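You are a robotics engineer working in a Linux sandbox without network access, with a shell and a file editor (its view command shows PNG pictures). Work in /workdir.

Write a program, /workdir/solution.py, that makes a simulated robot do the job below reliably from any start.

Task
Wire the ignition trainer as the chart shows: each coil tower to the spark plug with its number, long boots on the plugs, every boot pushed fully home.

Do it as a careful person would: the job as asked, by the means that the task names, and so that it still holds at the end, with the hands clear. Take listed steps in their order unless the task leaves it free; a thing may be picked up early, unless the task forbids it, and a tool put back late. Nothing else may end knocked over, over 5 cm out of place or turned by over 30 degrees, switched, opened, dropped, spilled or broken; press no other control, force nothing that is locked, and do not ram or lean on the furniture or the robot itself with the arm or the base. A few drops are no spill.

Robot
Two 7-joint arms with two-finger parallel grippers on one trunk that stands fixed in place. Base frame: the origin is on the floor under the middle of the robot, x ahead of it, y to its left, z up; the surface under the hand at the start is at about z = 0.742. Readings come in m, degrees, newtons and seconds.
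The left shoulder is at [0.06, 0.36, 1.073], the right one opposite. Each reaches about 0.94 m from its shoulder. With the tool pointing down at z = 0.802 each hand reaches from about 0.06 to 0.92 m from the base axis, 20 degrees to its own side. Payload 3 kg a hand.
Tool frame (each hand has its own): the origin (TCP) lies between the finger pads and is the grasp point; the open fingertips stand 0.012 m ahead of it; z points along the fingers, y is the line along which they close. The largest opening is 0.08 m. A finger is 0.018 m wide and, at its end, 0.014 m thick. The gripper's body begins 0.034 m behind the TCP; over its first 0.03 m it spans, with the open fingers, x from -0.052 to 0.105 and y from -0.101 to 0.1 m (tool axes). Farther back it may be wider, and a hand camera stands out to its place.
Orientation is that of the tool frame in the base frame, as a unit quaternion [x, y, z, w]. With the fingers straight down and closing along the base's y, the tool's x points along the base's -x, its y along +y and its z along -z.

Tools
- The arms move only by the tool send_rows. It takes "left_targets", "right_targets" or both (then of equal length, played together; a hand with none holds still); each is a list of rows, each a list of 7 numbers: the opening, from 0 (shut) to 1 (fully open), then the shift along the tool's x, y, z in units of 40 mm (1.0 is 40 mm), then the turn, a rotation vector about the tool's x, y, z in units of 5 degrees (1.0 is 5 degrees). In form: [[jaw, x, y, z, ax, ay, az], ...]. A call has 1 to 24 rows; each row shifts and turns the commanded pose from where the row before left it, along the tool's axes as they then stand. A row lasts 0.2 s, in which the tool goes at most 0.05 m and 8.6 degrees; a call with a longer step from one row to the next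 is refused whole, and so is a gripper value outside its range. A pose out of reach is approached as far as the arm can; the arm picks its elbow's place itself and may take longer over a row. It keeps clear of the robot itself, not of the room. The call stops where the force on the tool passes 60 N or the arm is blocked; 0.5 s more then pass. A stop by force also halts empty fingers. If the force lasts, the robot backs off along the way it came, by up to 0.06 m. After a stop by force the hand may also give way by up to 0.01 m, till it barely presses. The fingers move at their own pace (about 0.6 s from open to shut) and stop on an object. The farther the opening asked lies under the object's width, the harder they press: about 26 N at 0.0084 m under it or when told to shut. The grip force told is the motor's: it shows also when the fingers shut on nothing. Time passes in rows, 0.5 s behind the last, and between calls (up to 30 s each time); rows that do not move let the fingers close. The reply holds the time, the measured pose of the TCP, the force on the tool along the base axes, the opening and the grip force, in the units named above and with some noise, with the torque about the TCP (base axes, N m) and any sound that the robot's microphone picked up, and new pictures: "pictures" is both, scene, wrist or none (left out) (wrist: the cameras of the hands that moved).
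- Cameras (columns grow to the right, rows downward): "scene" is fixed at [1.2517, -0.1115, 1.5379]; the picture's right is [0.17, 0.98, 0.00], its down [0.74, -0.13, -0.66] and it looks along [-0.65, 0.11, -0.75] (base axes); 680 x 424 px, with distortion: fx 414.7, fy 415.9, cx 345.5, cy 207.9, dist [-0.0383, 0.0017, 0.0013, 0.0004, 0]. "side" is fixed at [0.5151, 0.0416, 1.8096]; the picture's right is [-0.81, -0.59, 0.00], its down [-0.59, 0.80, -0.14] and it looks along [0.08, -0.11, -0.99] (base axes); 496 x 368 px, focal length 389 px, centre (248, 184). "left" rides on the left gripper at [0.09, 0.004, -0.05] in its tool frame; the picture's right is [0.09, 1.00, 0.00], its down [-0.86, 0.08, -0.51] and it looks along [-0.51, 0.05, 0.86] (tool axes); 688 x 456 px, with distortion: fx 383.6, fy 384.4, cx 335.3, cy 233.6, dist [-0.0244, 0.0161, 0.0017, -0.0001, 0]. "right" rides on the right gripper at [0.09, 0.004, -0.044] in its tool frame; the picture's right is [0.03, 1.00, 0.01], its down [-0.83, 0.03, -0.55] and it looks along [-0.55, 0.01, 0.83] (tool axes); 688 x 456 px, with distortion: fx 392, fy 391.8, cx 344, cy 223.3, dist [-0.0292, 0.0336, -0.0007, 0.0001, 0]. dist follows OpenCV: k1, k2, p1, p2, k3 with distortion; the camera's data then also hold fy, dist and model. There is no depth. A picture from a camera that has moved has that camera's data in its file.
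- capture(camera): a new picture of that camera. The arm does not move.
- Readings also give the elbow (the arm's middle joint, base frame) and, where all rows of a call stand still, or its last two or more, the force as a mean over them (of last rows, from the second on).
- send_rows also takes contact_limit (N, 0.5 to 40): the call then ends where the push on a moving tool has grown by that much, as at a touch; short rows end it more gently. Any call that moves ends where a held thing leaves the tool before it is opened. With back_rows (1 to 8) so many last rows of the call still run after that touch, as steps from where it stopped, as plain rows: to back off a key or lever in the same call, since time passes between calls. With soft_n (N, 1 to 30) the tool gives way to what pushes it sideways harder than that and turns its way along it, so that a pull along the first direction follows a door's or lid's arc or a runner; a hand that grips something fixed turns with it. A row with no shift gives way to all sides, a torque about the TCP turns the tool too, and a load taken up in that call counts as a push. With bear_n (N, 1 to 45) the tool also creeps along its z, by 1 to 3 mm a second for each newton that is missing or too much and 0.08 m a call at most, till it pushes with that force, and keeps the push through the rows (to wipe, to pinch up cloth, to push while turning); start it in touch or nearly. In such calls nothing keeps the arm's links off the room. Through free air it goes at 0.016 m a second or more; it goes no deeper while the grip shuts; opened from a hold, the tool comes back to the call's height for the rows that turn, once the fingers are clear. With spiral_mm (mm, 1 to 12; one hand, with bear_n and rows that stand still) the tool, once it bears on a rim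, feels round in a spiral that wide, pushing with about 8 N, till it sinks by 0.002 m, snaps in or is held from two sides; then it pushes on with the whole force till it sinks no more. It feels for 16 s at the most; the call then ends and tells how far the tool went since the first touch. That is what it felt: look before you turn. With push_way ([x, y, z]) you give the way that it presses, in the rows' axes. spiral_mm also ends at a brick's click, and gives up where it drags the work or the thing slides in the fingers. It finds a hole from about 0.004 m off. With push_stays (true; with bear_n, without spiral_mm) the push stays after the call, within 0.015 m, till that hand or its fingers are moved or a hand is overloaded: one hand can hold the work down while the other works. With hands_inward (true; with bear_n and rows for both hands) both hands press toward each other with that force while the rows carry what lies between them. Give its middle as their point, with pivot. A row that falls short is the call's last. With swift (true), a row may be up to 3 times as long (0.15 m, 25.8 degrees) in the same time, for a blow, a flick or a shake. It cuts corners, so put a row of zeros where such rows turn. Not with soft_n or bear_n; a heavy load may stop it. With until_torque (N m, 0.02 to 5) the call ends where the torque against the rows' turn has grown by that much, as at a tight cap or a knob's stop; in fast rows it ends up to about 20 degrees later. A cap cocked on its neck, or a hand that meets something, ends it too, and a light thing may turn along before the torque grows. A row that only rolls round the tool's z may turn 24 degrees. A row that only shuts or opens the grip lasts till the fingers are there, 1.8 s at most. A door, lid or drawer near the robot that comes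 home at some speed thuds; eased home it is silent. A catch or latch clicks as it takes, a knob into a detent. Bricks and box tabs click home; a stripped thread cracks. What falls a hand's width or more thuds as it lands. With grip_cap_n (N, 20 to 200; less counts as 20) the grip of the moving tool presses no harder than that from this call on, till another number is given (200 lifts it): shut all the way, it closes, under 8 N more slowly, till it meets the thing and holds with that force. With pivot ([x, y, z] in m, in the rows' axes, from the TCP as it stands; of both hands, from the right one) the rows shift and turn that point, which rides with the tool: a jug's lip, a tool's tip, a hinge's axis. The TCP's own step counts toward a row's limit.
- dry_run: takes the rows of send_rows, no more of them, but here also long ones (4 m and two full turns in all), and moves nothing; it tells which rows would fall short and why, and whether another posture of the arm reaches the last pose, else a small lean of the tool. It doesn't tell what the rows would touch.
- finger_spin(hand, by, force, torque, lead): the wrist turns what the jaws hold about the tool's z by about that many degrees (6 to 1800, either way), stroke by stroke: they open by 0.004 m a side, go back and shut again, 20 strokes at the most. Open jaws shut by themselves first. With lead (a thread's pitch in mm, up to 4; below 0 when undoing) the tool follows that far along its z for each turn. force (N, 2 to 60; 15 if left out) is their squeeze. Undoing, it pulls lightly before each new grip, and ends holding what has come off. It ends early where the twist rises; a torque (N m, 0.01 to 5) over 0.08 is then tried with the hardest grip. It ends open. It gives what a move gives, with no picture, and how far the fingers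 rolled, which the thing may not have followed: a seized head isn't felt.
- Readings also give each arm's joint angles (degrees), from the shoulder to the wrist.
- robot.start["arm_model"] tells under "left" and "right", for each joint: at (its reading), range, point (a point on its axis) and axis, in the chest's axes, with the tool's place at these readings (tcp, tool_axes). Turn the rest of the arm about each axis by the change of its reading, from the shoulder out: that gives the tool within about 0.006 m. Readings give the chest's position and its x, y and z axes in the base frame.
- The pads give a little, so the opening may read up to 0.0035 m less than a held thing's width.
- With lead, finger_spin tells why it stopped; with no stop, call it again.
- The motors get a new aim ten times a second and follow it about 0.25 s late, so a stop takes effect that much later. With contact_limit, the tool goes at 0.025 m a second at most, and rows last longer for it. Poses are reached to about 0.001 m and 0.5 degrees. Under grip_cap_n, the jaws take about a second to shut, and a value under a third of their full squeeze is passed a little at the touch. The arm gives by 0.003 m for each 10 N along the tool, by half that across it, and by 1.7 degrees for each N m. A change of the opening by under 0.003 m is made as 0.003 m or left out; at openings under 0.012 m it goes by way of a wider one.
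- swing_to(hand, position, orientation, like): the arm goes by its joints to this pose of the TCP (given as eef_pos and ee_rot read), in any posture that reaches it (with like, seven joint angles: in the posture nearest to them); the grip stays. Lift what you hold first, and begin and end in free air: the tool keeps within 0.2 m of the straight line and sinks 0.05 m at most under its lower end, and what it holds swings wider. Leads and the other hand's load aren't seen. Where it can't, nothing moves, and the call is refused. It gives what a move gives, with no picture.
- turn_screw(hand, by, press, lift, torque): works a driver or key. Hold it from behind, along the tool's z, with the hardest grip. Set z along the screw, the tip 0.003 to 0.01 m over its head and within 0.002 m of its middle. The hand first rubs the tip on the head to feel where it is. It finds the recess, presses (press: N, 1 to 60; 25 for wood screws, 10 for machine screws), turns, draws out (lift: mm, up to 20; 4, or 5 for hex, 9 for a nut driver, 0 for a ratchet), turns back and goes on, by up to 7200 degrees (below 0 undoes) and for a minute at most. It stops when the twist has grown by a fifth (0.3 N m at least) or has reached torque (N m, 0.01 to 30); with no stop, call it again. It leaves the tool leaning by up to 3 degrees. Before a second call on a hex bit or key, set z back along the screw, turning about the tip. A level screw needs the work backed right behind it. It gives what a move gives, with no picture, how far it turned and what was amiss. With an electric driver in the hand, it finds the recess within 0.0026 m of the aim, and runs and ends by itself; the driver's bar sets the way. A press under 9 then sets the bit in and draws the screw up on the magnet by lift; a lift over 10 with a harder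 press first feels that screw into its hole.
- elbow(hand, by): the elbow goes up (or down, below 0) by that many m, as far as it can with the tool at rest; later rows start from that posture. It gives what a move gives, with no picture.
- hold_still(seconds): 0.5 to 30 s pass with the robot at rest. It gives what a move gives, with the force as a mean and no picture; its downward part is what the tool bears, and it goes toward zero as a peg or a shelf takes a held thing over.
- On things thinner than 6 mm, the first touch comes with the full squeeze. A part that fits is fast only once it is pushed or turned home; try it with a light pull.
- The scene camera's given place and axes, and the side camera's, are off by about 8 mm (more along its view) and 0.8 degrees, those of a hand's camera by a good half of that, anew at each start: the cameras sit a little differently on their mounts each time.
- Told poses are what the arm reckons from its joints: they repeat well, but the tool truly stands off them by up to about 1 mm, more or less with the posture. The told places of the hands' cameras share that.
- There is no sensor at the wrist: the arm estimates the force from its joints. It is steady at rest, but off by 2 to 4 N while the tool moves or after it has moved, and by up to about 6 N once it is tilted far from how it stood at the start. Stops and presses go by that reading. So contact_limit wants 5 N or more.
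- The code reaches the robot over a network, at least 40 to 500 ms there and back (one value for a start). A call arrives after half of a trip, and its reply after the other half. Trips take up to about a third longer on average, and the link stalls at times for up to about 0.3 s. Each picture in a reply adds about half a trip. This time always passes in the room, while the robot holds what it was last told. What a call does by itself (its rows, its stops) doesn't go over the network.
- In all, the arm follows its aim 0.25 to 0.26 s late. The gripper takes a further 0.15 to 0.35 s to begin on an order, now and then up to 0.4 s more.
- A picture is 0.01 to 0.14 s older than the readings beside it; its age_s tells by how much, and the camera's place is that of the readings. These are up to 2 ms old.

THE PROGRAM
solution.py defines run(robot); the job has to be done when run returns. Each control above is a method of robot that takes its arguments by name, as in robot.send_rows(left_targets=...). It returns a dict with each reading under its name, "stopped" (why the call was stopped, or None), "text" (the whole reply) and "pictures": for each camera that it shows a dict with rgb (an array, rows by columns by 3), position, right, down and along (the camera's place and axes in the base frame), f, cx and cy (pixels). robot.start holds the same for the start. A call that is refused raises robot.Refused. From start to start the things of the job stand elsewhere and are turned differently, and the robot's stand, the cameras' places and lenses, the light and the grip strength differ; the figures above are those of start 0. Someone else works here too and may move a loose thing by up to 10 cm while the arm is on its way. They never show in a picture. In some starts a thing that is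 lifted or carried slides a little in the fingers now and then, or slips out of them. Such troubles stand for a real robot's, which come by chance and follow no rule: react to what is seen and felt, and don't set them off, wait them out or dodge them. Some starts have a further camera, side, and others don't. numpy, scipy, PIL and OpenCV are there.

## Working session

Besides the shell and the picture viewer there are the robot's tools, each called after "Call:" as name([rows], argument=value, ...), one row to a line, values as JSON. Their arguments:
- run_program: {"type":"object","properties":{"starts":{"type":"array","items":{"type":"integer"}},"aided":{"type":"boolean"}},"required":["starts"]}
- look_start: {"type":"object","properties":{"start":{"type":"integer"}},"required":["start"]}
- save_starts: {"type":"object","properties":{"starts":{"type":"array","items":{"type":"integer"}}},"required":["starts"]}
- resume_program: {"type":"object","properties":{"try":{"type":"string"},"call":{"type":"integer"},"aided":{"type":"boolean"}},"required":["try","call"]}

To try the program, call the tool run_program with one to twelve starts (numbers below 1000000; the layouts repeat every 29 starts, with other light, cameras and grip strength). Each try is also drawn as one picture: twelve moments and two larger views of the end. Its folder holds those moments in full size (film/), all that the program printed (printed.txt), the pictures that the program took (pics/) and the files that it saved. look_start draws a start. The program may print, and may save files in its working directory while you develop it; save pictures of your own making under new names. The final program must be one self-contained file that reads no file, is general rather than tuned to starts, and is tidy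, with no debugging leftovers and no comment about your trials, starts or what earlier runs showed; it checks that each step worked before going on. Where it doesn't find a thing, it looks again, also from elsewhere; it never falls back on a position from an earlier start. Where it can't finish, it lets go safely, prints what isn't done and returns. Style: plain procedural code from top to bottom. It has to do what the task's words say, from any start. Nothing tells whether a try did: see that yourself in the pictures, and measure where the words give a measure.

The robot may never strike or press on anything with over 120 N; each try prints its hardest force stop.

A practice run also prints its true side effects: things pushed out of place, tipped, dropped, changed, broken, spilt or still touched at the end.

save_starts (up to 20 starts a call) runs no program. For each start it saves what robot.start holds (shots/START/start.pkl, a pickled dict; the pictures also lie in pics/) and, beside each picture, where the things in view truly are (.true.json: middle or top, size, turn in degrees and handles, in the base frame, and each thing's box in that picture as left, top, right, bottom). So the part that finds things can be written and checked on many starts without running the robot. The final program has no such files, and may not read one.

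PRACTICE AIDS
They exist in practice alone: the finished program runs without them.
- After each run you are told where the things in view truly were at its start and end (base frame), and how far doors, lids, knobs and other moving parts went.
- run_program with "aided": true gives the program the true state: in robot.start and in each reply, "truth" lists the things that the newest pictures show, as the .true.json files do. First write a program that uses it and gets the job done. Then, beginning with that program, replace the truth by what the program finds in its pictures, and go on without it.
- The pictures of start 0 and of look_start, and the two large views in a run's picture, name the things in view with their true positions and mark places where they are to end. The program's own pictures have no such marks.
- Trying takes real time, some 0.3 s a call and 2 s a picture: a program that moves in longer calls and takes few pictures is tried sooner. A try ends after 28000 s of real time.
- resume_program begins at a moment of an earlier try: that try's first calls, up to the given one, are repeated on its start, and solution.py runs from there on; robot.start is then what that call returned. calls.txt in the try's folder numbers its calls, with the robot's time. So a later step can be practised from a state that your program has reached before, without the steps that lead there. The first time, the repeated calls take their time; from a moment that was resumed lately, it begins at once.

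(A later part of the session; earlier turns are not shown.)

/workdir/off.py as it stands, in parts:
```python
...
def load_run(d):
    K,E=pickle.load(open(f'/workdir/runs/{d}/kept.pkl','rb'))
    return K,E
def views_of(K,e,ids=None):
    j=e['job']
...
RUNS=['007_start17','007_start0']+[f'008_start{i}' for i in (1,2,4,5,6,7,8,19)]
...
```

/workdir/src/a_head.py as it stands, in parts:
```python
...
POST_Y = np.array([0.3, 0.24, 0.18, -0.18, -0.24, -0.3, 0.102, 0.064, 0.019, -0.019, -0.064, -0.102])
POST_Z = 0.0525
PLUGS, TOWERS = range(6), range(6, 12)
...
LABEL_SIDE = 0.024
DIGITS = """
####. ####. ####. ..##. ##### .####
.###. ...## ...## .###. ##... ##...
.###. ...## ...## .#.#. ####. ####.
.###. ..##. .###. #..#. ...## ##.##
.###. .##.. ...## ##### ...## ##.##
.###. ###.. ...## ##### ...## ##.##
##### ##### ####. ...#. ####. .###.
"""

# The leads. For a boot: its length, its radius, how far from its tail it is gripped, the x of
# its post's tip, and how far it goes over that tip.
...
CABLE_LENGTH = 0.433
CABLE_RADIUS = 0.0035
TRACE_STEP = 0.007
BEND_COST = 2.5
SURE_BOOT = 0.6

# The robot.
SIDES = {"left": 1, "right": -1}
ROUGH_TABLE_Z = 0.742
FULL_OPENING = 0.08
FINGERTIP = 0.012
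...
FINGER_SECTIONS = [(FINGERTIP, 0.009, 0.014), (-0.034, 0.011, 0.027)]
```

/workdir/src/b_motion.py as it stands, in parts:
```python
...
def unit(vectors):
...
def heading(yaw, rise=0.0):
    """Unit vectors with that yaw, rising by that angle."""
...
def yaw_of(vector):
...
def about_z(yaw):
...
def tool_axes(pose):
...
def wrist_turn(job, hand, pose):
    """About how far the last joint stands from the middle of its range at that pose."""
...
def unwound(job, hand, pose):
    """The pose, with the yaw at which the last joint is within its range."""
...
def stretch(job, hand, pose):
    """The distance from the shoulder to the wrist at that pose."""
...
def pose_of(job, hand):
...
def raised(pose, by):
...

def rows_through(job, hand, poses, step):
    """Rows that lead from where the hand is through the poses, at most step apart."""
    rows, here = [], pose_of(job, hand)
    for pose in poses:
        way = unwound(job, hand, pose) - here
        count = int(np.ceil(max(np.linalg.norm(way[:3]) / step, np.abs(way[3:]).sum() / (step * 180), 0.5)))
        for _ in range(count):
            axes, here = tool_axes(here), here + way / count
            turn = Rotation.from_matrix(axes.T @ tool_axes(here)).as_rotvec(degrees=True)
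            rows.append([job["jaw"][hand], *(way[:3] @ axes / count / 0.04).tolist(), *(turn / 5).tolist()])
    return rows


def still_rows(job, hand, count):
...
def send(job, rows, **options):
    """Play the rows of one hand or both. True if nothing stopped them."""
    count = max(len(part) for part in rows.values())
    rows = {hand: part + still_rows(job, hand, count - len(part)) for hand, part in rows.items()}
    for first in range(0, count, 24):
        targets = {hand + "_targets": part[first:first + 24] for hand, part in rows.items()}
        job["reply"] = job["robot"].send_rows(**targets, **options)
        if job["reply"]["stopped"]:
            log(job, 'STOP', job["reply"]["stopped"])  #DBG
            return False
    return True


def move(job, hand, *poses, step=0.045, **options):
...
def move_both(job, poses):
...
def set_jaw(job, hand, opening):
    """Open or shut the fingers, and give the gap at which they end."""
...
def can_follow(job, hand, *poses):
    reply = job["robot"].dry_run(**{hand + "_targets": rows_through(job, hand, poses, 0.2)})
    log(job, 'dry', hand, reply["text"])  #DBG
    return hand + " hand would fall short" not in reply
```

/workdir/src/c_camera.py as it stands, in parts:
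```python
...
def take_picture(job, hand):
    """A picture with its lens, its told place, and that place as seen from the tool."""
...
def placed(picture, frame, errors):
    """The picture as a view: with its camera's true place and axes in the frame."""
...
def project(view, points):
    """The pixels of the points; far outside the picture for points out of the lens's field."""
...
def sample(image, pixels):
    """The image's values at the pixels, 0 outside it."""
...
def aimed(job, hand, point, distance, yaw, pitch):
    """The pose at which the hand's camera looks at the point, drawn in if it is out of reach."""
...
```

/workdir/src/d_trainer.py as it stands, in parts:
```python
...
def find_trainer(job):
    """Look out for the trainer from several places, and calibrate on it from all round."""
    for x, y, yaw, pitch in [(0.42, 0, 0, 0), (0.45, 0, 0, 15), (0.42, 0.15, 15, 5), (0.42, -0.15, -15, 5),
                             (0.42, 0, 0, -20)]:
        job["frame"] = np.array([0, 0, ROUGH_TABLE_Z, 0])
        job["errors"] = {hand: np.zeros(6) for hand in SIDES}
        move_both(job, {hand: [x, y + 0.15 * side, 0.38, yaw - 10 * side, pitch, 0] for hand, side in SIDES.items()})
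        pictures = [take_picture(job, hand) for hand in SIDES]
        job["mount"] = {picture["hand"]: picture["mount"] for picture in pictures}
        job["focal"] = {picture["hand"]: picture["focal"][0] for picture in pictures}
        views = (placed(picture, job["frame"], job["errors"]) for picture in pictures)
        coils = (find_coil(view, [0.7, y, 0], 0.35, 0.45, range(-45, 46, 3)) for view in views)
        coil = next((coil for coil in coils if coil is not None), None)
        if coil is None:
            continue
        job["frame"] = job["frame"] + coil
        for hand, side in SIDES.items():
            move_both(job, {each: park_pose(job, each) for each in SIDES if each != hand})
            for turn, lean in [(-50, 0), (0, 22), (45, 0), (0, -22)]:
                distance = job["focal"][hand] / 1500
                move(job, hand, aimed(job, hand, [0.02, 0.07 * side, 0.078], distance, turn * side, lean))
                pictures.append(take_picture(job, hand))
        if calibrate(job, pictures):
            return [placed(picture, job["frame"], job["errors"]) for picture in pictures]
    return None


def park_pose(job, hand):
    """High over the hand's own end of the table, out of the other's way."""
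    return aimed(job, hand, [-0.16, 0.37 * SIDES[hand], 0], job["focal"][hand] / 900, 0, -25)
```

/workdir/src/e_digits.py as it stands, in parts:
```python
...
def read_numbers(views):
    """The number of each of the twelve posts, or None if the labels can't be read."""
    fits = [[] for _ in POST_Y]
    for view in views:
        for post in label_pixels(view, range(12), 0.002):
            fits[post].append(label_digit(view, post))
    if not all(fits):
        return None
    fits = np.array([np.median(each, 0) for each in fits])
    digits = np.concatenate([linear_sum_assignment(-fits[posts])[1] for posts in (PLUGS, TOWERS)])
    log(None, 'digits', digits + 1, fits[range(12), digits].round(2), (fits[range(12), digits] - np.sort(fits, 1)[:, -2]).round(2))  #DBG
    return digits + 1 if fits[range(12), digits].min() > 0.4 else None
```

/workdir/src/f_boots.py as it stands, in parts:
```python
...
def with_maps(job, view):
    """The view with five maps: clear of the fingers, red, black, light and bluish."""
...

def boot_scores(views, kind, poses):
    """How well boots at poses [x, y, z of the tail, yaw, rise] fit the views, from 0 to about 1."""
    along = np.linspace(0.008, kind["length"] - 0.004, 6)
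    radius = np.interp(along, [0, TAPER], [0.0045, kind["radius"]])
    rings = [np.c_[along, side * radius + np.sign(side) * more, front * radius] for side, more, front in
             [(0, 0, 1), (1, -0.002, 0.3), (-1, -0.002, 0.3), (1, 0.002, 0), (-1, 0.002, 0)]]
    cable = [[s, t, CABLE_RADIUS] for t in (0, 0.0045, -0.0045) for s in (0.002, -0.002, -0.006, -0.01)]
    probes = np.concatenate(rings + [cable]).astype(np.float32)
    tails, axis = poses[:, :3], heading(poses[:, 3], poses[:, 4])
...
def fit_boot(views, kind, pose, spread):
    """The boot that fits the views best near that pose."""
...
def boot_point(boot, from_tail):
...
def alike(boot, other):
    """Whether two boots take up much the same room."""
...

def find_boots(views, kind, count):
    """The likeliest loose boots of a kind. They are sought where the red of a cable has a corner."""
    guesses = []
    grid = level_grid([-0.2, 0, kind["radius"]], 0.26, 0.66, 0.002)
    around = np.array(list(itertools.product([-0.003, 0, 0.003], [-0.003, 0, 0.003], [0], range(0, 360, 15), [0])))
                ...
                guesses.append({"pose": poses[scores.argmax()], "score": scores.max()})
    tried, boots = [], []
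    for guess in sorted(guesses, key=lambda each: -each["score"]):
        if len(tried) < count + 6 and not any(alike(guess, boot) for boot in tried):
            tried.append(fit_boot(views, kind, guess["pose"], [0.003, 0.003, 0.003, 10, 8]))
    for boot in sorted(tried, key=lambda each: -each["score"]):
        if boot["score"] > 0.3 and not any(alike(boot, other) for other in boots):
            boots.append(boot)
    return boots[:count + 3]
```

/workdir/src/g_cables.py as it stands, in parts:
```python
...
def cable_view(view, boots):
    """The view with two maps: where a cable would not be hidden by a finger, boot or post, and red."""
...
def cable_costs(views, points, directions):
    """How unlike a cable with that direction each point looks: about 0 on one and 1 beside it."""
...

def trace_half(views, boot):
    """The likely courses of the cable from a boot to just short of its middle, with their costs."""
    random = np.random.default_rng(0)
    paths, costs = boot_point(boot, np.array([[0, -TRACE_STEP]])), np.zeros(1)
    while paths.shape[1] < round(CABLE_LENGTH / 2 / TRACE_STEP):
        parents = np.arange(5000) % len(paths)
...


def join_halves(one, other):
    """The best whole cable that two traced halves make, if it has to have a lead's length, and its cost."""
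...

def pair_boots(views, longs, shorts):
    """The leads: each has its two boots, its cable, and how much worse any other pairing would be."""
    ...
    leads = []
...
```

View /workdir/v/a.png

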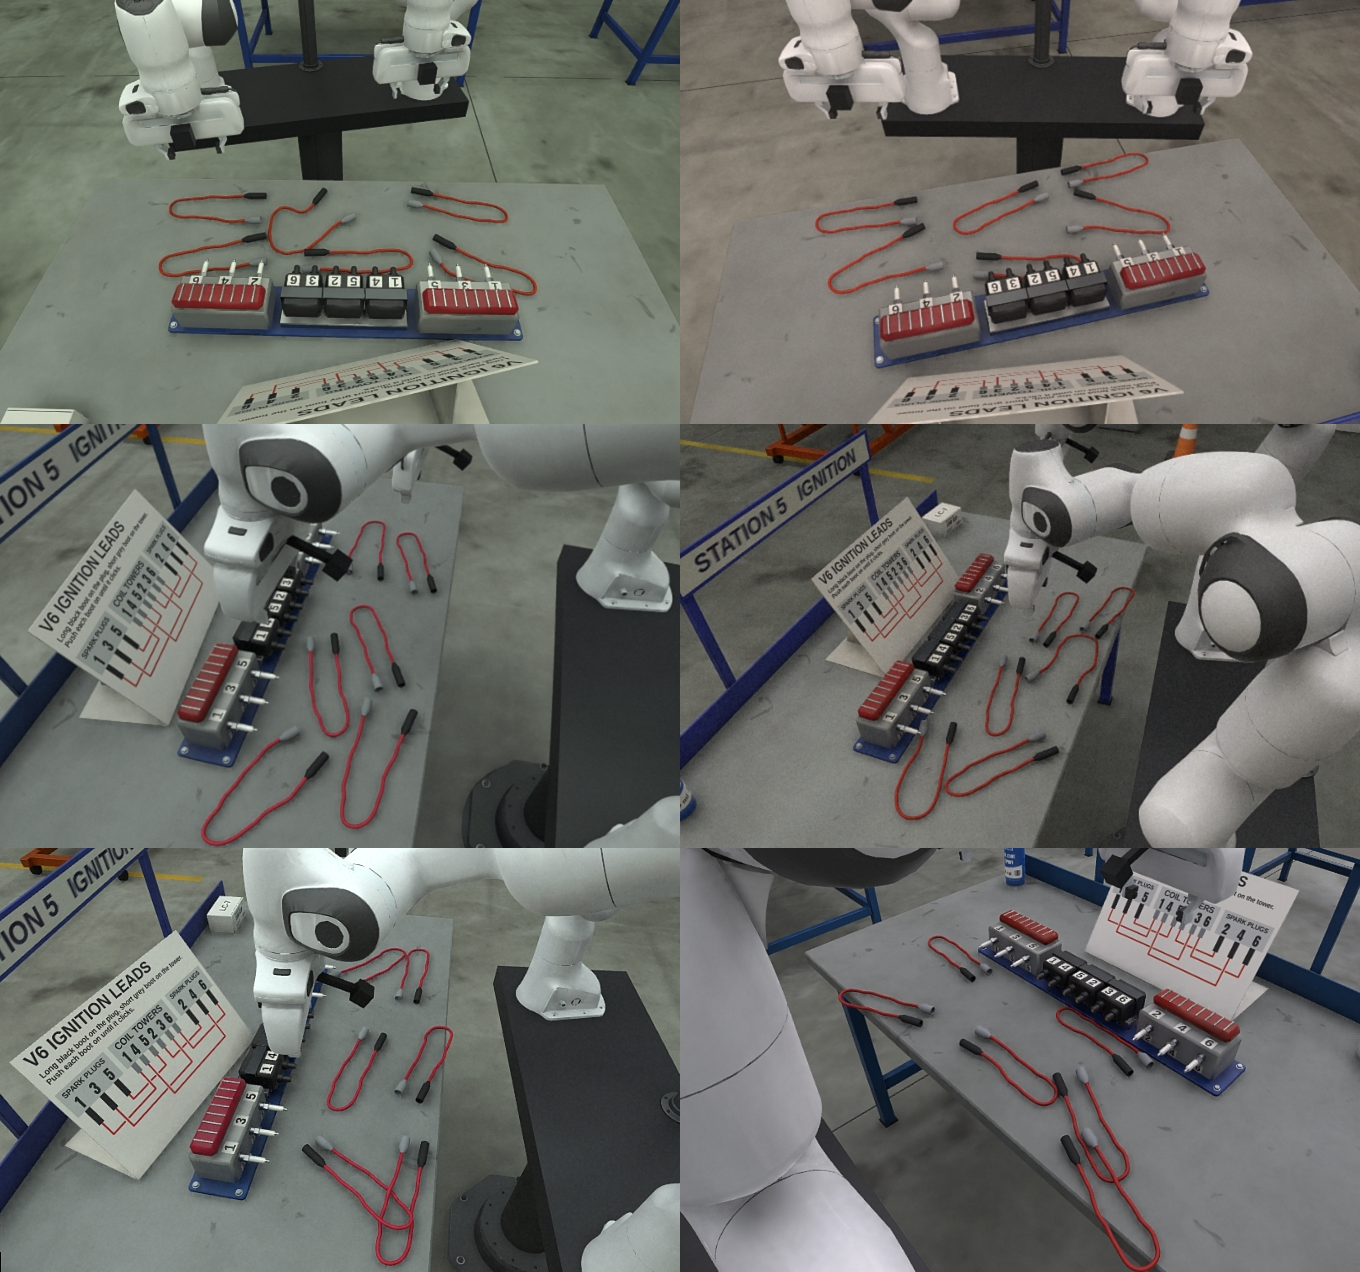

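```bash
cd /workdir; python - <<'EOF'
import re
s=open('src/a_head.py').read()
a=s.index('DIGITS = """'); b=s.index('"""\n',a+12)
s=s[:a]+'''DIGITS = """
.##.. .###. .###. ..##. ####. .###.
###.. ##.## ##.## ..##. ##... ##...
..#.. ...## ...## .#.#. ####. ##...
..#.. ..##. ..##. .#.#. ##### #####
..#.. .##.. ...## ##.## ....# ##..#
..#.. ##... ##.## ##### #..## ##.##
##### ##### .###. ...#. .###. .###.
'''+s[b:]
a=s.index('# The leads.'); b=s.index('TAPER')
s=s[:a]+'''# The leads. For a boot: its length, its radius, how far from its tail it may be gripped, the
# posts that take it, how far it goes over one, and the x of its tail when it is home.
LONG = {"length": 0.058, "radius": 0.0085, "grips": [0.028, 0.042], "posts": PLUGS, "depth": 0.031, "home": -0.0395}
SHORT = {"length": 0.038, "radius": 0.0095, "grips": [0.025], "posts": TOWERS, "depth": 0.017, "home": -0.021}
'''+s[b:]
open('src/a_head.py','w').write(s)

s=open('src/e_digits.py').read()
s=s.replace('''    if not all(fits):
        return None
    fits = np.array([np.median(each, 0) for each in fits])
''','''    fits = np.array([np.max(each, 0) for each in fits])
''').replace("fits = [[] for _ in POST_Y]","fits = [[np.zeros(6)] for _ in POST_Y]")
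s=s.replace("return digits + 1 if fits[range(12), digits].min() > 0.4 else None","clear = fits[range(12), digits] > 0.6\n    return digits + 1 if min(clear[PLUGS].sum(), clear[TOWERS].sum()) >= 5 else None")
open('src/e_digits.py','w').write(s)

s=open('src/b_motion.py').read()
s=s.replace("np.abs(way[3:]).sum() / (step * 180)","np.abs(way[3:]).sum() / max(step * 180, 8)")
s=s.replace('''def rows_through(''','''def at_height(pose, z):
    return raised(pose, z - pose[2])


def drawn_back(pose, by):
    """The pose, moved back along the fingers."""
    return pose - by * np.r_[tool_axes(pose)[:, 2], 0, 0, 0]


def rows_through(''')
s=s.replace('''        if job["reply"]["stopped"]:
            log(job, 'STOP', job["reply"]["stopped"])  #DBG
''','''        note(job, rows, options)  #DBG
        if job["reply"]["stopped"]:
''')
s=s.replace('''    reply = job["robot"].dry_run(**{hand + "_targets": rows_through(job, hand, poses, 0.2)})
    log(job, 'dry', hand, reply["text"])  #DBG
''','''    reply = job["robot"].dry_run(**{hand + "_targets": rows_through(job, hand, poses, 0.25)[:24]})
    if hand + " hand would fall short" in reply: log(job, 'dry', hand, reply["text"])  #DBG
''')
open('src/b_motion.py','w').write(s)

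s=open('src/g_cables.py').read()
s=s.replace('''def trace_half(views, boot):
    """The likely courses of the cable from a boot to just short of its middle, with their costs."""''','''def trace(views, boot, length):
    """The likely courses of that much cable from a boot on, best first, with their costs."""''')
s=s.replace("while paths.shape[1] < round(CABLE_LENGTH / 2 / TRACE_STEP):","for _ in range(round(length / TRACE_STEP) - 1):")
a=s.index('def pair_boots')
s=s[:a]+'''def pair_boots(job, views, longs, shorts):
    """The leads: each has its two boots, its cable, and how much worse any other pairing would be."""
    halves = [[trace(views, boot, CABLE_LENGTH / 2 - TRACE_STEP) for boot in boots] for boots in (longs, shorts)]
    cables, gains = {}, np.zeros((len(longs), len(shorts)))
    for i, j in np.ndindex(gains.shape):
        cables[i, j], cost = join_halves(halves[0][i], halves[1][j])
        wired = longs[i]["post"] is not None and shorts[j]["post"] == job["partner"][longs[i]["post"]]
        gains[i, j] = max(20 * (min(longs[i]["score"], 0.8) + min(shorts[j]["score"], 0.8)) + 6 * wired - cost, 0)
    pairs = linear_sum_assignment(-gains)
    leads = []
    for i, j in sorted(zip(*pairs), key=lambda pair: -gains[pair])[:6]:
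        others = gains.copy()
        others[i, j] = 0
        margin = gains[pairs].sum() - others[linear_sum_assignment(-others)].sum()
        if gains[i, j] > 0:
            leads.append({"boots": [longs[i], shorts[j]], "cable": cables[i, j], "margin": margin})
            leads[-1]["gain"] = gains[i, j]  #DBG
    return leads


def home_boot(post):
    kind = LONG if post in PLUGS else SHORT
    return {"kind": kind, "pose": np.array([kind["home"], POST_Y[post], POST_Z, 0, 0]), "score": 1, "post": post}


def find_leads(job, views):
    """The leads in the views. Where a boot has no mate, the mate is guessed from the cable's course."""
    boots = []
    for kind in (LONG, SHORT):
        seated = [home_boot(post) for post in job["seated"] if post in kind["posts"]]
        boots.append(seated + find_boots(views, kind, seated))
    views = [cable_view(view, boots[0] + boots[1]) for view in views]
    leads = pair_boots(job, views, *boots)
    for boot in sorted(boots[0] + boots[1], key=lambda each: -each["score"]):
        wanted = boot["post"] is not None or len(leads) < 6 and boot["score"] > SURE_BOOT
        if wanted and not any(alike(boot, other) for lead in leads for other in lead["boots"]):
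            cable = trace(views, boot, CABLE_LENGTH)[0][0]
            order, kind = (1, SHORT) if boot["kind"] is LONG else (-1, LONG)
            mate = {"kind": kind, "pose": np.r_[cable[-1], yaw_of(cable[-2] - cable[-5]), 0], "score": 0, "post": None}
            leads.append({"boots": [boot, mate][::order], "cable": cable[::order], "margin": 0})
            leads[-1]["gain"] = 0  #DBG
    return leads


def loose_boots(lead):
    return [boot for boot in lead["boots"] if boot["post"] is None]


def survey(job):
    """Look over the table with both hands, from more places as long as something is in doubt."""
    job["jaw"] = {hand: 1.0 for hand in SIDES}
    job["views"], leads = [], []
    for place in LOOKOUTS:
        move_both(job, {hand: lookout(job, hand, *place) for hand in SIDES})
        job["views"] += [look(job, hand) for hand in SIDES]
        if len(job["views"]) > 2:
            leads = find_leads(job, job["views"])
            log(job, 'survey', len(job["views"]), describe(leads))  #DBG
            needed = {0: -1, 1: SURE_PAIR, 2: 0}
            if len(leads) == 6 and all(lead["margin"] > needed[len(loose_boots(lead))] for lead in leads):
                break
    event(job, 'survey', ids=[v['id'] for v in job["views"]], leads=leads)  #DBG
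    return leads


'''
open('src/g_cables.py','w').write(s)

s=open('src/f_boots.py').read()
s=s.replace('def find_boots(views, kind, count):','def find_boots(views, kind, seated):')
s=s.replace('''    tried, boots = [], []
    for guess in sorted(guesses, key=lambda each: -each["score"]):
        if len(tried) < count + 6 and not any(alike(guess, boot) for boot in tried):''','''    tried, boots = [], []
    for guess in sorted(guesses, key=lambda each: -each["score"]):
        if len(seated + tried) < 13 and not any(alike(guess, boot) for boot in seated + tried):''')
s=s.replace('for other in boots):','for other in seated + boots):').replace('return boots[:count + 3]','return boots[:8 - len(seated)]')
s=s.replace('''def boot_scores(''','''def look(job, hand):
    return with_maps(job, placed(take_picture(job, hand), job["frame"], job["errors"]))


def boot_scores(''')
s+='''def tail_offset(view, tail, axis):
    """How far a boot's tail is ahead of its expected place, along its axis; None if it isn't seen."""
    offsets = np.arange(0.012, -0.035, -0.00025)
    side = unit(np.cross(view["place"] - tail, axis))
    line = tail + CABLE_RADIUS * np.cross(axis, side) + np.outer(offsets, axis)
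    red = np.mean([sample(view["maps"][..., 1], project(view, line + t * side)) for t in (-0.001, 0, 0.001)], 0)
    first = np.argmax(red > 0.4 * red.max())
    return offsets[first] if red.max() > 0.2 and first > 0 else None


'''
open('src/f_boots.py','w').write(s)

s=open('src/d_trainer.py').read()
a=s.index('def park_pose')
s=s[:a]
s=s.replace("{each: park_pose(job, each) for each in SIDES if each != hand}","{each: lookout(job, each, *REST) for each in SIDES if each != hand}")
open('src/d_trainer.py','w').write(s)
s=open('src/c_camera.py').read()
s+='''def lookout(job, hand, x, y, pitch):
    """The pose high over the table from which the hand looks at (x, y), mirrored to its own side."""
    return aimed(job, hand, [x, y * SIDES[hand], 0], job["focal"][hand] / 880, 0, pitch)


'''
open('src/c_camera.py','w').write(s)
s=open('src/a_head.py').read()
s=s.replace("SURE_BOOT = 0.6\n","SURE_BOOT = 0.6\nSURE_PAIR = 5\nLOOKOUTS = [(-0.15, 0.15, -8), (-0.12, 0.38, -24), (-0.09, 0.17, -28), (-0.22, 0.42, -14)]\nREST = (-0.2, 0.56, -18)\n")
open('src/a_head.py','w').write(s)
EOF
cat > src/dbg.py <<'EOF'
import pickle, time, copy, traceback
np.set_printoptions(precision=4, suppress=True, linewidth=200)
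KEPT = []
EVENTS = []
LINES = []
def log(job, *a):
    LINES.append('[%.0f p%d] ' % (job['reply']['time'] if job and 'reply' in job else -1, len(KEPT)) + ' '.join(map(str, a)))
def mm(p):
    return '(' + ' '.join(['%.1f' % (1000 * v) for v in p[:3]] + ['%.0f' % v for v in p[3:]]) + ')'
def note(job, rows, options):
    r = job['reply']
    if r['stopped'] or r.get('heard') or options:
        for h in rows:
            log(job, '   ', h, mm(pose_of(job, h)), 'F', np.round(np.array(r[h + '_force']) @ about_z(job['frame'][3])), 'gap', r[h + '_finger_gap'], {k: v for k, v in options.items() if k != 'push_way'}, r['stopped'] or '', 'HEARD ' + str(r['heard']) if r.get('heard') else '')
def describe(leads):
    return ' | '.join('%s g%.0f m%.0f' % (' '.join('P%d' % b['post'] if b['post'] is not None else '%.0f,%.0f:%.1f' % (*(100 * b['pose'][:2]), b['score']) for b in l['boots']), l['gain'], l['margin']) for l in leads)
def keep(job, picture):
    picture['id'] = len(KEPT)
    KEPT.append(dict(picture, rgb=cv2.imencode('.jpg', picture['rgb'].astype(np.uint8), [cv2.IMWRITE_JPEG_QUALITY, 97, cv2.IMWRITE_JPEG_SAMPLING_FACTOR, cv2.IMWRITE_JPEG_SAMPLING_FACTOR_444])[1], reply={k: v for k, v in job['reply'].items() if k not in ('pictures', 'text', 'arm_model')}))
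def event(job, kind, **k):
    EVENTS.append(dict(kind=kind, job=copy.deepcopy({a: b for a, b in job.items() if a not in ('robot', 'reply', 'views')}), time=job['reply']['time'], **copy.deepcopy(k)))
def dump():
    pickle.dump((KEPT, EVENTS), open('kept.pkl', 'wb'))
    open('log.txt', 'w').write('\n'.join(LINES) + '\n')
EOF
cat > src/h_plan.py <<'EOF'
# ---------------------------------------------------------------- choosing what to do next

def lead_balls(lead):
    """A lead as a chain of balls [x, y, z, radius, cost of a finger's touch, cost of the hand's touch]."""
    ends = []
    for boot in lead["boots"]:
        along = np.linspace(0.006, boot["kind"]["length"] - 0.006, BOOT_BALLS)
        costs = [4, 4] if boot["post"] is None else [100, 100]
        ends.append(np.c_[boot_point(boot, along), np.tile([boot["kind"]["radius"], *costs], (BOOT_BALLS, 1))])
    return np.r_[ends[0][::-1], np.c_[lead["cable"], np.tile([CABLE_RADIUS, 0.7, 0.1], (len(lead["cable"]), 1))], ends[1]]


def trainer_balls():
    """The posts, and the edges of the plate, the heads, their covers and the chart, as balls."""
    balls = [[x, y, POST_Z, radius] for y in POST_Y[PLUGS] for x, radius in [(-0.009, 0.0035), (0.002, 0.006)]]
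    balls += [[x, y, POST_Z, radius] for y in POST_Y for x, radius in [(0.007, 0.007), (0.017, 0.007), (0.03, 0.01)]]
    for x, z, end in [(0.03, 0.002, 0.36), (0.04, 0.03, 0.33), (0.04, 0.075, 0.33), (0.075, 0.1, 0.33),
                      (0.12, 0.1, 0.36), (0.13, 0.25, 0.36)]:
        balls += [[x, y, z, 0.006] for y in np.linspace(-end, end, 60)]
    return np.c_[balls, np.full((len(balls), 2), 100)]


def crowding(job, hand, pose, opening, balls, margin=0.003):
    """The cost of all that the hand would touch, or nearly, as it goes along its fingers to the pose."""
    x, y, z = ((balls[:, :3] - pose[:3]) @ tool_axes(pose)).T
    (tip, _, thin), (root, wide, thick) = FINGER_SECTIONS
    lens = job["mount"][hand][0]
    jaws = np.max([abs(x) - wide, abs(y) - opening / 2 - np.interp(z, [root, tip], [thick, thin]), z - tip], 0)
    body = np.max([abs(x) - 0.042, abs(y) - 0.102, z - root], 0)
    camera = np.max([abs(x - lens[0] - 0.005) - 0.03, abs(y - lens[1]) - 0.025, z - lens[2] - 0.016], 0)
    gaps = np.c_[jaws, np.minimum(body, camera)] - balls[:, 3:4]
    return (balls[:, 4:] * np.clip(1 - gaps / margin, 0, 1.5)).sum()


def strain(job, hand, pose):
    """A cost that rises as the pose nears the limits of the arm."""
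    reach, turn = stretch(job, hand, pose), abs(wrist_turn(job, hand, pose)[0])
    across = -SIDES[hand] * pose[1]
    return (np.maximum([(reach - 0.65) / 0.025, (0.29 - reach) / 0.025, (turn - 125) / 12, across / 0.25], 0) ** 3).sum()


def grasp_at(hand, point, angles, radius):
    """A grasp on a round thing whose axis runs through the point, with the fingertips just off the table."""
    opening = 2 * radius + 0.009 if radius > CABLE_RADIUS else 0.022
    pose = np.r_[point, angles]
    slopes = np.abs(tool_axes(pose)[2])
    lowest = point[2] - slopes @ [FINGER_SECTIONS[0][1], opening / 2 + FINGER_SECTIONS[0][2], FINGERTIP]
    depth = max(0.003, ((0.002 if radius > CABLE_RADIUS else 0.0005) - lowest) / slopes[2])
    return {"hand": hand, "pose": drawn_back(pose, depth), "depth": depth, "opening": opening, "radius": radius}


def boot_grasp(hand, boot, grip, pitch, roll):
    """A grasp on a boot, grip from its tail, with the camera over its cable."""
    grasp = grasp_at(hand, boot_point(boot, grip), [boot["pose"][3], boot["pose"][4] + pitch, roll], boot["kind"]["radius"])
    return dict(grasp, boot=boot, grip=grip, pitch=pitch, roll=roll)


def post_pose(grasp, post, short_by):
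    """The pose at which the held boot is that much short of home on the post."""
    point = boot_point(home_boot(post), grasp["grip"] - short_by)
    return drawn_back(np.r_[point, 0, grasp["pitch"], 0], grasp["depth"])


def grasp_cost(job, grasp, balls):
    hand, pose = grasp["hand"], grasp["pose"]
    lens_z = pose[2] + tool_axes(pose)[2] @ job["mount"][hand][0]
    repeats = sum(np.linalg.norm(pose[:3] - failed) < 0.02 for failed in job["failed"])
    return (crowding(job, hand, pose, grasp["opening"], balls) + strain(job, hand, pose) + 2.5 * repeats
            + abs(pose[4]) / 25 + abs(pose[5]) / 4 + 100 * (lens_z < 0.03))


def grasps_for(job, lead, boot, others):
    """All grasps, with their costs, on a loose boot and on its half of the cable."""
    order = 1 if boot["kind"] is LONG else -1
    own, cable = lead_balls(lead)[::order], lead["cable"][::order]
    on_boot, on_cable = [], []
    if boot["score"] > 0.45:
        for choice in itertools.product(SIDES, [boot], boot["kind"]["grips"], (0, 8, 15), (0, 6, -6)):
            grasp = boot_grasp(*choice)
            cost = grasp_cost(job, grasp, np.r_[others, own[BOOT_BALLS + 2:]])
            on_boot.append(dict(grasp, cost=cost + 20 * (grasp["grip"] - 0.025), slack=CABLE_LENGTH))
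    for k in range(3, 40, 2):
        balls = np.r_[others, np.delete(own, np.arange(-2, 3) + BOOT_BALLS + k, 0)]
        for hand, turn, pitch in itertools.product(SIDES, (0, 22, -22, 180, 158, -158), (0, 15, -15, -30)):
            grasp = grasp_at(hand, cable[k], [yaw_of(cable[k - 1] - cable[k + 1]) + turn, pitch, 0], CABLE_RADIUS)
            steepness = abs(unit(cable[k - 1] - cable[k + 1])[2])
            cost = grasp_cost(job, grasp, balls) + 0.08 * k + abs(np.sin(np.radians(turn))) + 3 * steepness
            on_cable.append(dict(grasp, cost=cost, boot=boot, piece=cable[k - 2:k + 3], slack=CABLE_LENGTH - k * TRACE_STEP))
    return on_boot, on_cable


def makes_loop(job, lead, grasp, post):
    """Whether the cable would cross itself once both boots are turned to their posts."""
    steps = np.diff(lead["cable"][::3], axis=0)
    course = np.degrees(np.unwrap(np.arctan2(steps[:, 1], steps[:, 0])))
    yaws = [unwound(job, grasp["hand"], grasp["pose"])[3] if boot is grasp["boot"] else (boot["pose"][3] + 180) % 360 - 180
            for boot in lead["boots"]]
    plug = min(post, job["partner"][post])
    return abs(course[-1] - course[0] + yaws[0] - yaws[1] - 180 * np.sign(POST_Y[plug])) > 180


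def open_posts(job, lead, boot):
    """The posts that a loose boot may go on."""
    taken = [each["post"] for each in lead["boots"] if each["post"] is not None]
    if taken:
        return [post for post in [job["partner"][taken[0]]] if post not in job["seated"]]
    return [post for post in boot["kind"]["posts"] if not {post, job["partner"][post]} & job["seated"]]


def clear_place(job, plan):
    """The pose at which to lay down what is held, so that its boot lies free and handy."""
    pose, boot, lead = plan["pose"], plan["boot"], plan["lead"]
    fixed = [each["pose"][:3] for each in lead["boots"] if each["post"] is not None]
    posts = open_posts(job, lead, boot) or boot["kind"]["posts"]
    reach = {hand: min(strain(job, hand, np.array([0, POST_Y[post], POST_Z, 0, 15, 0])) for post in posts) for hand in SIDES}
    options = []
    for x, y, turn in itertools.product(np.arange(-0.26, -0.12, 0.02), np.arange(-0.36, 0.37, 0.03), range(-75, 76, 25)):
        middle = np.array([x, y, boot["kind"]["radius"]])
        moved = (np.r_[[pose[:3]], lead["cable"]] - boot_point(boot, 0.025)) @ about_z(turn).T + middle
        target = grasp_at(plan["hand"], np.r_[moved[0, :2], plan["radius"]], pose[3:] + [turn, 0, 0], plan["radius"])["pose"]
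        later = np.r_[middle + [0, 0, 0.005], boot["pose"][3] + turn, 0, 0]
        way = np.linalg.norm(target[:2] - pose[:2])
        cost = 6 * way + 3 * (way < 0.04) + abs(turn) / 60 + strain(job, plan["hand"], target)
        cost += crowding(job, plan["hand"], target, plan["opening"], plan["others"])
        cost += 0.5 * crowding(job, plan["hand"], later, 0.028, plan["others"], 0.02)
        cost += min(strain(job, hand, later) + reach[hand] for hand in SIDES)
        cost += 100 * (abs(wrist_turn(job, plan["hand"], target)[0] - wrist_turn(job, plan["hand"], pose)[0]) > 150)
        if fixed:
            cost += 100 * max(np.linalg.norm(target[:3] - fixed[0]) - 0.8 * plan["slack"], 0)
        else:
            cost += 40 * max(-0.29 - moved[:, 0].min(), moved[:, 0].max() + 0.02, 0)
        options.append((cost, target))
    return min(options, key=lambda option: option[0])[1]


def make_plans(job, leads):
    """All that could be done next, best first: to put a boot on a post, or to lay it where it is handier."""
    in_doubt = any(len(loose_boots(lead)) == 1 and lead["margin"] < SURE_PAIR for lead in leads)
    plans = []
    for lead in leads:
        others = np.concatenate([trainer_balls()] + [lead_balls(each) for each in leads if each is not lead])
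        middle = lead_balls(lead)[:, 0].mean()
        urgency = 12 if len(loose_boots(lead)) == 1 else max(35 * (middle + 0.25), 200 * (-0.28 - middle), 0)
        for boot in loose_boots(lead):
            on_boot, on_cable = grasps_for(job, lead, boot, others)
            options = [(grasp, None, 4.5) for grasp in on_boot + on_cable]
            if lead["margin"] >= SURE_PAIR or not in_doubt:
                for grasp, post in itertools.product(on_boot, open_posts(job, lead, boot)):
                    goal = post_pose(grasp, post, 0)
                    bother = 6 * np.linalg.norm(goal[:2] - grasp["pose"][:2]) + 1.5 * makes_loop(job, lead, grasp, post)
                    options.append((grasp, post, strain(job, grasp["hand"], goal) + bother * (len(loose_boots(lead)) - 1)))
            plans += [dict(grasp, post=post, lead=lead, others=others, cost=grasp["cost"] + cost - urgency)
                      for grasp, post, cost in options if grasp["cost"] + cost < 30]
    return sorted(plans, key=lambda plan: plan["cost"])


def choose_plan(job, leads):
    """The best plan that the arm can follow from end to end."""
    refused = []
    for plan in make_plans(job, leads):
        hand, pose = plan["hand"], plan["pose"]
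        key = (hand, plan["post"], *np.round(pose / [0.03, 0.03, 1, 40, 7, 100]))
        if key not in refused and len(refused) < 40:
            plan["goal"] = clear_place(job, plan) if plan["post"] is None else post_pose(plan, plan["post"], 0)
            move_both(job, {each: lookout(job, each, *REST) for each in SIDES if each != hand})
            way = [at_height(pose, HIGH), pose, at_height(pose, CARRY), at_height(plan["goal"], CARRY), plan["goal"]]
            if can_follow(job, hand, *way):
                return plan
            refused.append(key)
    return None


EOF
cat > src/i_act.py <<'EOF'
# ---------------------------------------------------------------- handling the leads

def seen_again(job, plan):
    """The plan, corrected by a close look from above its grasp; None if the lead is no longer there."""
    view = look(job, plan["hand"])
    if "piece" in plan:
        piece = plan["piece"]
        ways = unit(np.gradient(piece, axis=0))
        shifts = np.outer(np.arange(-0.006, 0.0061, 0.001), unit(np.cross(ways[2], [0, 0, 1])))
        costs = [cable_costs([view, view], piece + shift, ways).mean() + 20 * np.linalg.norm(shift) for shift in shifts]
        log(job, 'cable again', np.round(costs, 2))  #DBG
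        return dict(plan, pose=plan["pose"] + np.r_[shifts[np.argmin(costs)], 0, 0, 0]) if min(costs) < 0.6 else None
    old = plan["boot"]
    boot = fit_boot([view] * 2 + job["views"], old["kind"], old["pose"], [0.002, 0.002, 0.002, 5, 4])
    close = boot_scores([view], old["kind"], boot["pose"][None])[0]
    log(job, 'boot again', mm(old["pose"]), mm(boot["pose"]), round(boot["score"], 2), round(close, 2))  #DBG
    if close < 0.45:
        return None
    if boot_point(boot, plan["grip"])[2] < old["kind"]["radius"] + 0.0025 and abs(boot["pose"][4]) < 6:
        boot["pose"][[2, 4]] = old["kind"]["radius"], 0
    return dict(plan, **boot_grasp(plan["hand"], boot, plan["grip"], plan["pitch"], plan["roll"]))


def let_go(job, hand, opening):
    set_jaw(job, hand, opening)
    move(job, hand, drawn_back(pose_of(job, hand), 0.05), step=0.025)


def pick_up(job, plan):
    """Take hold as planned. Gives the plan with the grasp as it turned out, or None."""
    hand = plan["hand"]
    job["jaw"][hand] = plan["opening"] / FULL_OPENING
    above = drawn_back(plan["pose"], 0.07)
    plan = move(job, hand, at_height(above, max(HIGH, above[2])), above) and seen_again(job, plan)
    if not plan:
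        return None
    pose = plan["pose"]
    if move(job, hand, drawn_back(pose, 0.035), step=0.02):
        move(job, hand, pose, step=0.012, contact_limit=8)
    depth = plan["depth"] + (pose[:3] - pose_of(job, hand)[:3]) @ tool_axes(pose)[:, 2]
    if depth < FINGERTIP + 0.001:
        squeeze = 2 * plan["radius"] - set_jaw(job, hand, 0)
        log(job, 'shut', 'depth %.1f (%.1f) squeeze %.1f' % (1000 * depth, 1000 * plan["depth"], 1000 * squeeze), job["reply"][hand + "_gripper_force"])  #DBG
        if -0.0015 < squeeze < 0.004:
            return dict(plan, depth=depth)
    let_go(job, hand, plan["opening"])
    return None


def holds(job, plan):
    return job["reply"][plan["hand"] + "_finger_gap"] > 2 * plan["radius"] - 0.005


def lay_down(job, plan, goal):
    """Carry what is held to the goal, and let it go there."""
    hand, here = plan["hand"], pose_of(job, plan["hand"])
    height = max(here[2] + 0.02, 0.06)
    move(job, hand, at_height(here, height) - [0.02, 0, 0, 0, 0, 0], at_height(goal, height), step=0.02, contact_limit=15)
    held = holds(job, plan)
    if np.linalg.norm(pose_of(job, hand)[:2] - goal[:2]) < 0.01:
        move(job, hand, raised(goal, 0.002), step=0.012, contact_limit=8)
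    let_go(job, hand, plan["opening"])
    return held


def grip_now(job, plan):
    """How far from its tail the held boot is gripped now, by the hand's camera; None if that isn't seen."""
    pose = pose_of(job, plan["hand"])
    axis = heading(pose[3], pose[4] - plan["pitch"])
    offset = tail_offset(look(job, plan["hand"]), drawn_back(pose, -plan["depth"])[:3] - plan["grip"] * axis, axis)
    log(job, 'in hand', offset)  #DBG
    return None if offset is None else plan["grip"] - offset


def push(job, hand, force, feel):
    """Push toward the trainer, feeling round by that many mm. True if the boot snaps home."""
    way = tool_axes(pose_of(job, hand))[0].tolist()
    send(job, {hand: still_rows(job, hand, 4)}, bear_n=force, spiral_mm=feel, push_way=way)
    return "snap" in str(job["reply"].get("heard"))


def put_on(job, plan):
    """Carry the held boot to its post and push it on. True once it is well onto the post."""
    hand, post, kind = plan["hand"], plan["post"], plan["boot"]["kind"]
    before = post_pose(plan, post, kind["depth"] + 0.01)
    way = [at_height(pose_of(job, hand), CARRY), at_height(before, CARRY), before]
    if not move(job, hand, *way, step=0.04, contact_limit=15):
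        return False
    for lift in (0, 0.004, -0.004):
        grip = grip_now(job, plan) if holds(job, plan) else None
        if grip is None or abs(grip - plan["grip"]) > 0.008:
            return False
        held = dict(plan, grip=grip)
        move(job, hand, raised(post_pose(held, post, kind["depth"] + 0.004), lift), contact_limit=15)
        snapped = push(job, hand, 30, 6)
        short_by = post_pose(held, post, 0)[0] - pose_of(job, hand)[0]
        log(job, 'short by %.1f' % (1000 * short_by), 'off', mm(pose_of(job, hand) - post_pose(held, post, 0)))  #DBG
        if snapped or short_by < kind["depth"] / 2 and np.linalg.norm((pose_of(job, hand) - before)[1:3]) < 0.008:
            if not snapped:
                push(job, hand, 45, 1)
            return True
        move(job, hand, np.r_[before[0], pose_of(job, hand)[1:]], before, step=0.01)
    return False


def short_of_home(job, hand, post):
    """How far the boot on the post lacks of being home, by a close look; None if none is seen there."""
    offset = tail_offset(look(job, hand), home_boot(post)["pose"][:3], heading(0))
    log(job, 'home?', post, offset)  #DBG
    return None if offset is None else -offset


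def press_home(job, hand, post, pitch):
    """Check the boot on the post, and press on its shoulder from behind till it is home. True if it is."""
    tail = home_boot(post)["pose"][:3]
    for attempt in range(3):
        lack = short_of_home(job, hand, post)
        if lack is None or abs(lack) < HOME_WITHIN or attempt == 2:
            return lack is not None and abs(lack) < HOME_WITHIN
        behind = drawn_back(np.r_[tail - [lack + 0.012, 0, 0], 0, pitch, 0], 0.003)
        move(job, hand, raised(behind, 0.04))
        move(job, hand, behind, step=0.012, contact_limit=10)
        set_jaw(job, hand, 0.0092)
        push(job, hand, 45, 1)
        move(job, hand, behind, step=0.01)
        let_go(job, hand, 0.027)


def carry_out(job, plan):
    """Do what the plan says. True if it worked."""
    hand, post = plan["hand"], plan["post"]
    plan = pick_up(job, plan)
    if not plan:
        return False
    if post is None:
        return lay_down(job, plan, plan["goal"])
    if not put_on(job, plan):
        lay_down(job, plan, clear_place(job, plan))
        return False
    let_go(job, hand, plan["opening"])
    if press_home(job, hand, post, plan["pitch"]):
        job["seated"].add(post)
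    return post in job["seated"]


EOF
cat > src/t_main.py <<'EOF'
# ---------------------------------------------------------------- the job

def wire(job):
    """Wire the trainer. Gives what is left undone, or None."""
    views = find_trainer(job)
    numbers = views and read_numbers(views)
    if numbers is None:
        return "the trainer and its numbers were not found, and no lead is fitted"
    job["partner"] = [next(k for k in range(12) if k != post and numbers[k] == numbers[post]) for post in range(12)]
    for _ in range(MOST_STEPS):
        leads = survey(job)
        if len(job["seated"]) == 12:
            return None
        plan = choose_plan(job, leads)
        if plan is None:
            break
        log(job, 'PLAN', plan["hand"], 'long' if plan["boot"]["kind"] is LONG else 'short', 'cable %.0f' % (1000 * (CABLE_LENGTH - plan["slack"])) if "piece" in plan else 'boot', 'post', plan["post"], 'cost %.1f' % plan["cost"], mm(plan["pose"]), '->', mm(plan["goal"]))  #DBG
        event(job, 'plan', plan={k: v for k, v in plan.items() if k != 'others'})  #DBG
        if not carry_out(job, plan):
            log(job, 'FAILED')  #DBG
            job["failed"].append(plan["pose"][:3])
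        move(job, plan["hand"], at_height(pose_of(job, plan["hand"]), HIGH))
    names = [("plug " if post in PLUGS else "tower ") + str(numbers[post]) for post in range(12) if post not in job["seated"]]
    return "no boot is home on " + ", ".join(names) if names else None


def run(robot):
    start = robot.start
    job = {"robot": robot, "reply": start, "jaw": {hand: 1.0 for hand in SIDES}, "seated": set(), "failed": [],
           "shoulder": {hand: np.add(start["chest position"], start["arm_model"][hand]["point"][0]) for hand in SIDES}}
    undone = wire(job)
    print("Not done: " + undone if undone else "All six leads are fitted.")
    print('time %.0f plans %d failed %d pics %d' % (job['reply']['time'], sum(e['kind'] == 'plan' for e in EVENTS), len(job['failed']), len(KEPT)))  #DBG
EOF
cat > src/z_dbg.py <<'EOF'
_run = run
def run(robot):
    try:
        _run(robot)
    finally:
        dump()
EOF
sed -i 's/^REST = .*/&\nBOOT_BALLS = 6\nHIGH = 0.17\nCARRY = 0.1\nHOME_WITHIN = 0.002\nMOST_STEPS = 22/' src/a_head.py
cat > build.sh <<'EOF'
#!/bin/bash
cd /workdir/src
if [ "$1" = final ]; then cat a_head.py [b-t]_*.py | grep -v '#DBG' > ../solution.py
else cat a_head.py dbg.py [b-t]_*.py z_dbg.py > ../solution.py; fi
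python -m py_compile ../solution.py && wc -l ../solution.py
EOF
chmod +x build.sh; mv src/t_collect.py old_collect.py; ./build.sh
python - <<'EOF'
s=open('/workdir/off.py').read()
s=s.replace("    return K,E\n","    for k in K:\n        if k['rgb'].ndim<3: k['rgb']=cv2.imdecode(k['rgb'],1)\n    def fix(b): b['kind']=LONG if b['kind']['length']>.05 else SHORT\n    for e in E:\n        for l in e.get('leads',[]):\n            for b in l['boots']: fix(b)\n    return K,E\n")
open('/workdir/off.py','w').write(s)
EOF
cat > y7.py <<'EOF'
from off import *
N=[1,3,5,2,4,6,1,4,5,2,3,6]
for d in RUNS:
    K,E=load_run(d); e=E[-1]; job=e['job']; job.update(seated=set(),failed=[],partner=[next(k for k in range(12) if k!=p and N[k]==N[p]) for p in range(12)])
    V=[with_maps(job,v) for v in views_of(K,e)]
    leads=find_leads(job,V); t0=time.time()
    P=make_plans(job,leads); plan=P[0]; goal=clear_place(job,plan)
    print(d,describe(leads)); print('   %.1fs'%(time.time()-t0),len(P),plan['hand'],plan['boot']['kind']['length'],'piece' in plan,plan['post'],round(plan['cost'],1),mm(plan['pose']),mm(goal))
print(read_numbers(views_of(K,e,range(10))),LINES)
EOF
python y7.py
```

```text
1010 ../solution.py
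007_start17 -24,7:0.9 -15,8:0.8 g27 m27 | -24,28:0.9 -24,22:0.9 g27 m27 | -8,5:0.8 -3,3:0.8 g26 m26 | -29,-26:0.9 -24,-22:0.9 g26 m26 | -17,-18:0.9 -13,-17:0.8 g26 m26 | -1,20:0.7 1,16:0.7 g19 m19
   4.0s 5132 left 0.038 True None -1.8 (26.8 345.5 78.8 -42 0 0) (-131.4 383.5 12.5 -42 0 0)
007_start0 -24,-27:0.9 -16,-25:0.8 g28 m28 | -10,-25:0.9 -3,-22:0.8 g28 m28 | -9,26:0.9 -4,22:0.9 g27 m27 | -26,22:0.9 -22,19:0.9 g27 m27 | -7,-4:0.9 -2,-6:0.8 g27 m27 | -22,-9:0.9 -16,-1:0.8 g24 m24
   4.0s 3553 left 0.058 False 1 -3.8 (-103.0 235.0 17.9 235 8 6) (-161.8 150.8 17.9 235 8 6)
008_start1 -25,-23:1.0 -21,-21:1.0 g27 m27 | -29,26:1.0 -24,23:1.0 g25 m25 | -9,31:0.9 -6,27:1.0 g25 m25 | -19,3:0.9 -18,6:0.9 g23 m23 | -1,-29:0.8 1,-25:0.8 g20 m8 | -4,-11:0.7 -1,-11:0.9 g19 m5
   4.1s 4359 left 0.058 False 0 -4.1 (-103.1 286.6 16.9 237 1 6) (-162.9 268.6 16.9 237 1 6)
008_start2 -26,28:0.9 -20,25:1.0 g26 m10 | -12,24:0.9 -7,25:0.9 g25 m10 | -16,-19:0.8 -12,-10:0.9 g25 m25 | -26,-29:0.8 -22,-26:0.9 g24 m24 | -28,10:1.0 -20,2:1.0 g23 m23 | -4,-16:0.7 2,-20:0.0 g0 m0
   4.0s 5187 right 0.038 False 10 -5.5 (-144.8 -83.5 16.2 147 -1 0) (-220.1 -89.9 14.1 147 -1 0)
008_start4 -23,26:0.9 -18,21:0.8 g27 m27 | -15,4:0.9 -11,0:0.8 g26 m26 | -26,2:1.0 -20,7:0.8 g25 m25 | -18,-36:0.9 -6,-36:0.8 g21 m16 | -7,21:0.9 -2,18:0.6 g21 m21 | -26,-32:0.9 -23,-30:0.8 g18 m18
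   4.0s 5242 left 0.038 False 9 -3.8 (-117.9 -20.1 15.5 250 4 0) (-139.8 60.6 14.7 250 4 0)
008_start5 -28,26:0.9 -23,24:1.0 g27 m27 | -6,25:0.8 -3,21:0.7 g26 m26 | -23,7:0.9 -19,11:0.9 g25 m25 | -11,2:0.8 -7,-0:0.9 g25 m25 | -27,-28:0.9 -23,-25:1.0 g24 m16 | -10,-13:0.9 -3,-15:0.9 g24 m24
   4.1s 3984 left 0.058 True None -1.5 (-17.9 375.1 12.5 -83 0 0) (-80.7 384.1 12.5 -83 0 0)
008_start6 -28,-23:1.0 -17,-19:1.0 g27 m24 | -14,-27:0.9 -10,-24:0.9 g27 m27 | -19,-2:0.9 -14,-1:0.9 g26 m26 | -27,9:0.9 -24,10:1.0 g25 m14 | -21,32:1.0 -18,27:1.0 g25 m22 | -10,29:0.9 -5,28:0.9 g24 m22
   4.1s 6895 left 0.038 False 7 -2.0 (-196.6 249.9 14.1 234 -0 0) (-160.0 270.0 14.1 234 -0 0)
008_start7 -29,23:0.9 -24,21:1.0 g26 m26 | -8,13:0.7 -3,12:0.9 g24 m24 | -17,-29:0.9 -6,-29:0.9 g24 m24 | -28,-28:0.8 -24,-25:0.9 g24 m24 | -9,-4:0.7 -4,-5:0.8 g24 m24 | -27,4:0.9 -22,4:1.0 g23 m23
   4.0s 5852 right 0.058 False 4 -1.7 (-165.5 -263.0 14.2 89 -1 0) (-139.9 -296.8 14.2 89 -1 0)
008_start8 -28,24:0.9 -21,22:0.8 g26 m26 | -28,-29:0.9 -26,-26:0.9 g25 m7 | -29,-3:0.8 -27,-1:0.9 g24 m10 | -10,-30:0.9 -7,-31:0.8 g24 m7 | -15,-1:0.9 -11,-8:0.8 g23 m23 | -3,25:0.8 -1,21:0.8 g22 m22
   4.0s 4982 left 0.058 False 2 -2.8 (-176.3 -25.4 14.1 209 -1 0) (-202.7 28.5 14.1 209 -1 0)
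008_start19 -26,30:1.0 -22,27:0.8 g27 m27 | -13,-7:0.9 -8,-9:0.8 g27 m27 | -25,-22:1.0 -20,-20:0.8 g26 m26 | -13,-20:1.0 -8,-19:0.7 g24 m24 | -5,21:0.9 -1,17:0.7 g21 m17 | -21,1:0.9 -22,-2:0.5 g12 m12
   4.0s 5284 right 0.058 False 3 -2.4 (-127.4 -176.7 14.1 81 -1 0) (-139.5 -236.9 14.1 81 -1 0)
[1 3 5 2 4 6 1 4 5 2 3 6] ['[-1 p0] digits [1 3 5 2 4 6 1 4 5 2 3 6] [0.87 0.92 0.87 0.93 0.85 0.84 0.95 0.9  0.87 0.97 0.95 0.88] [0.57 0.38 0.28 0.44 0.66 0.23 0.59 0.7  0.21 0.44 0.38 0.25]']
```

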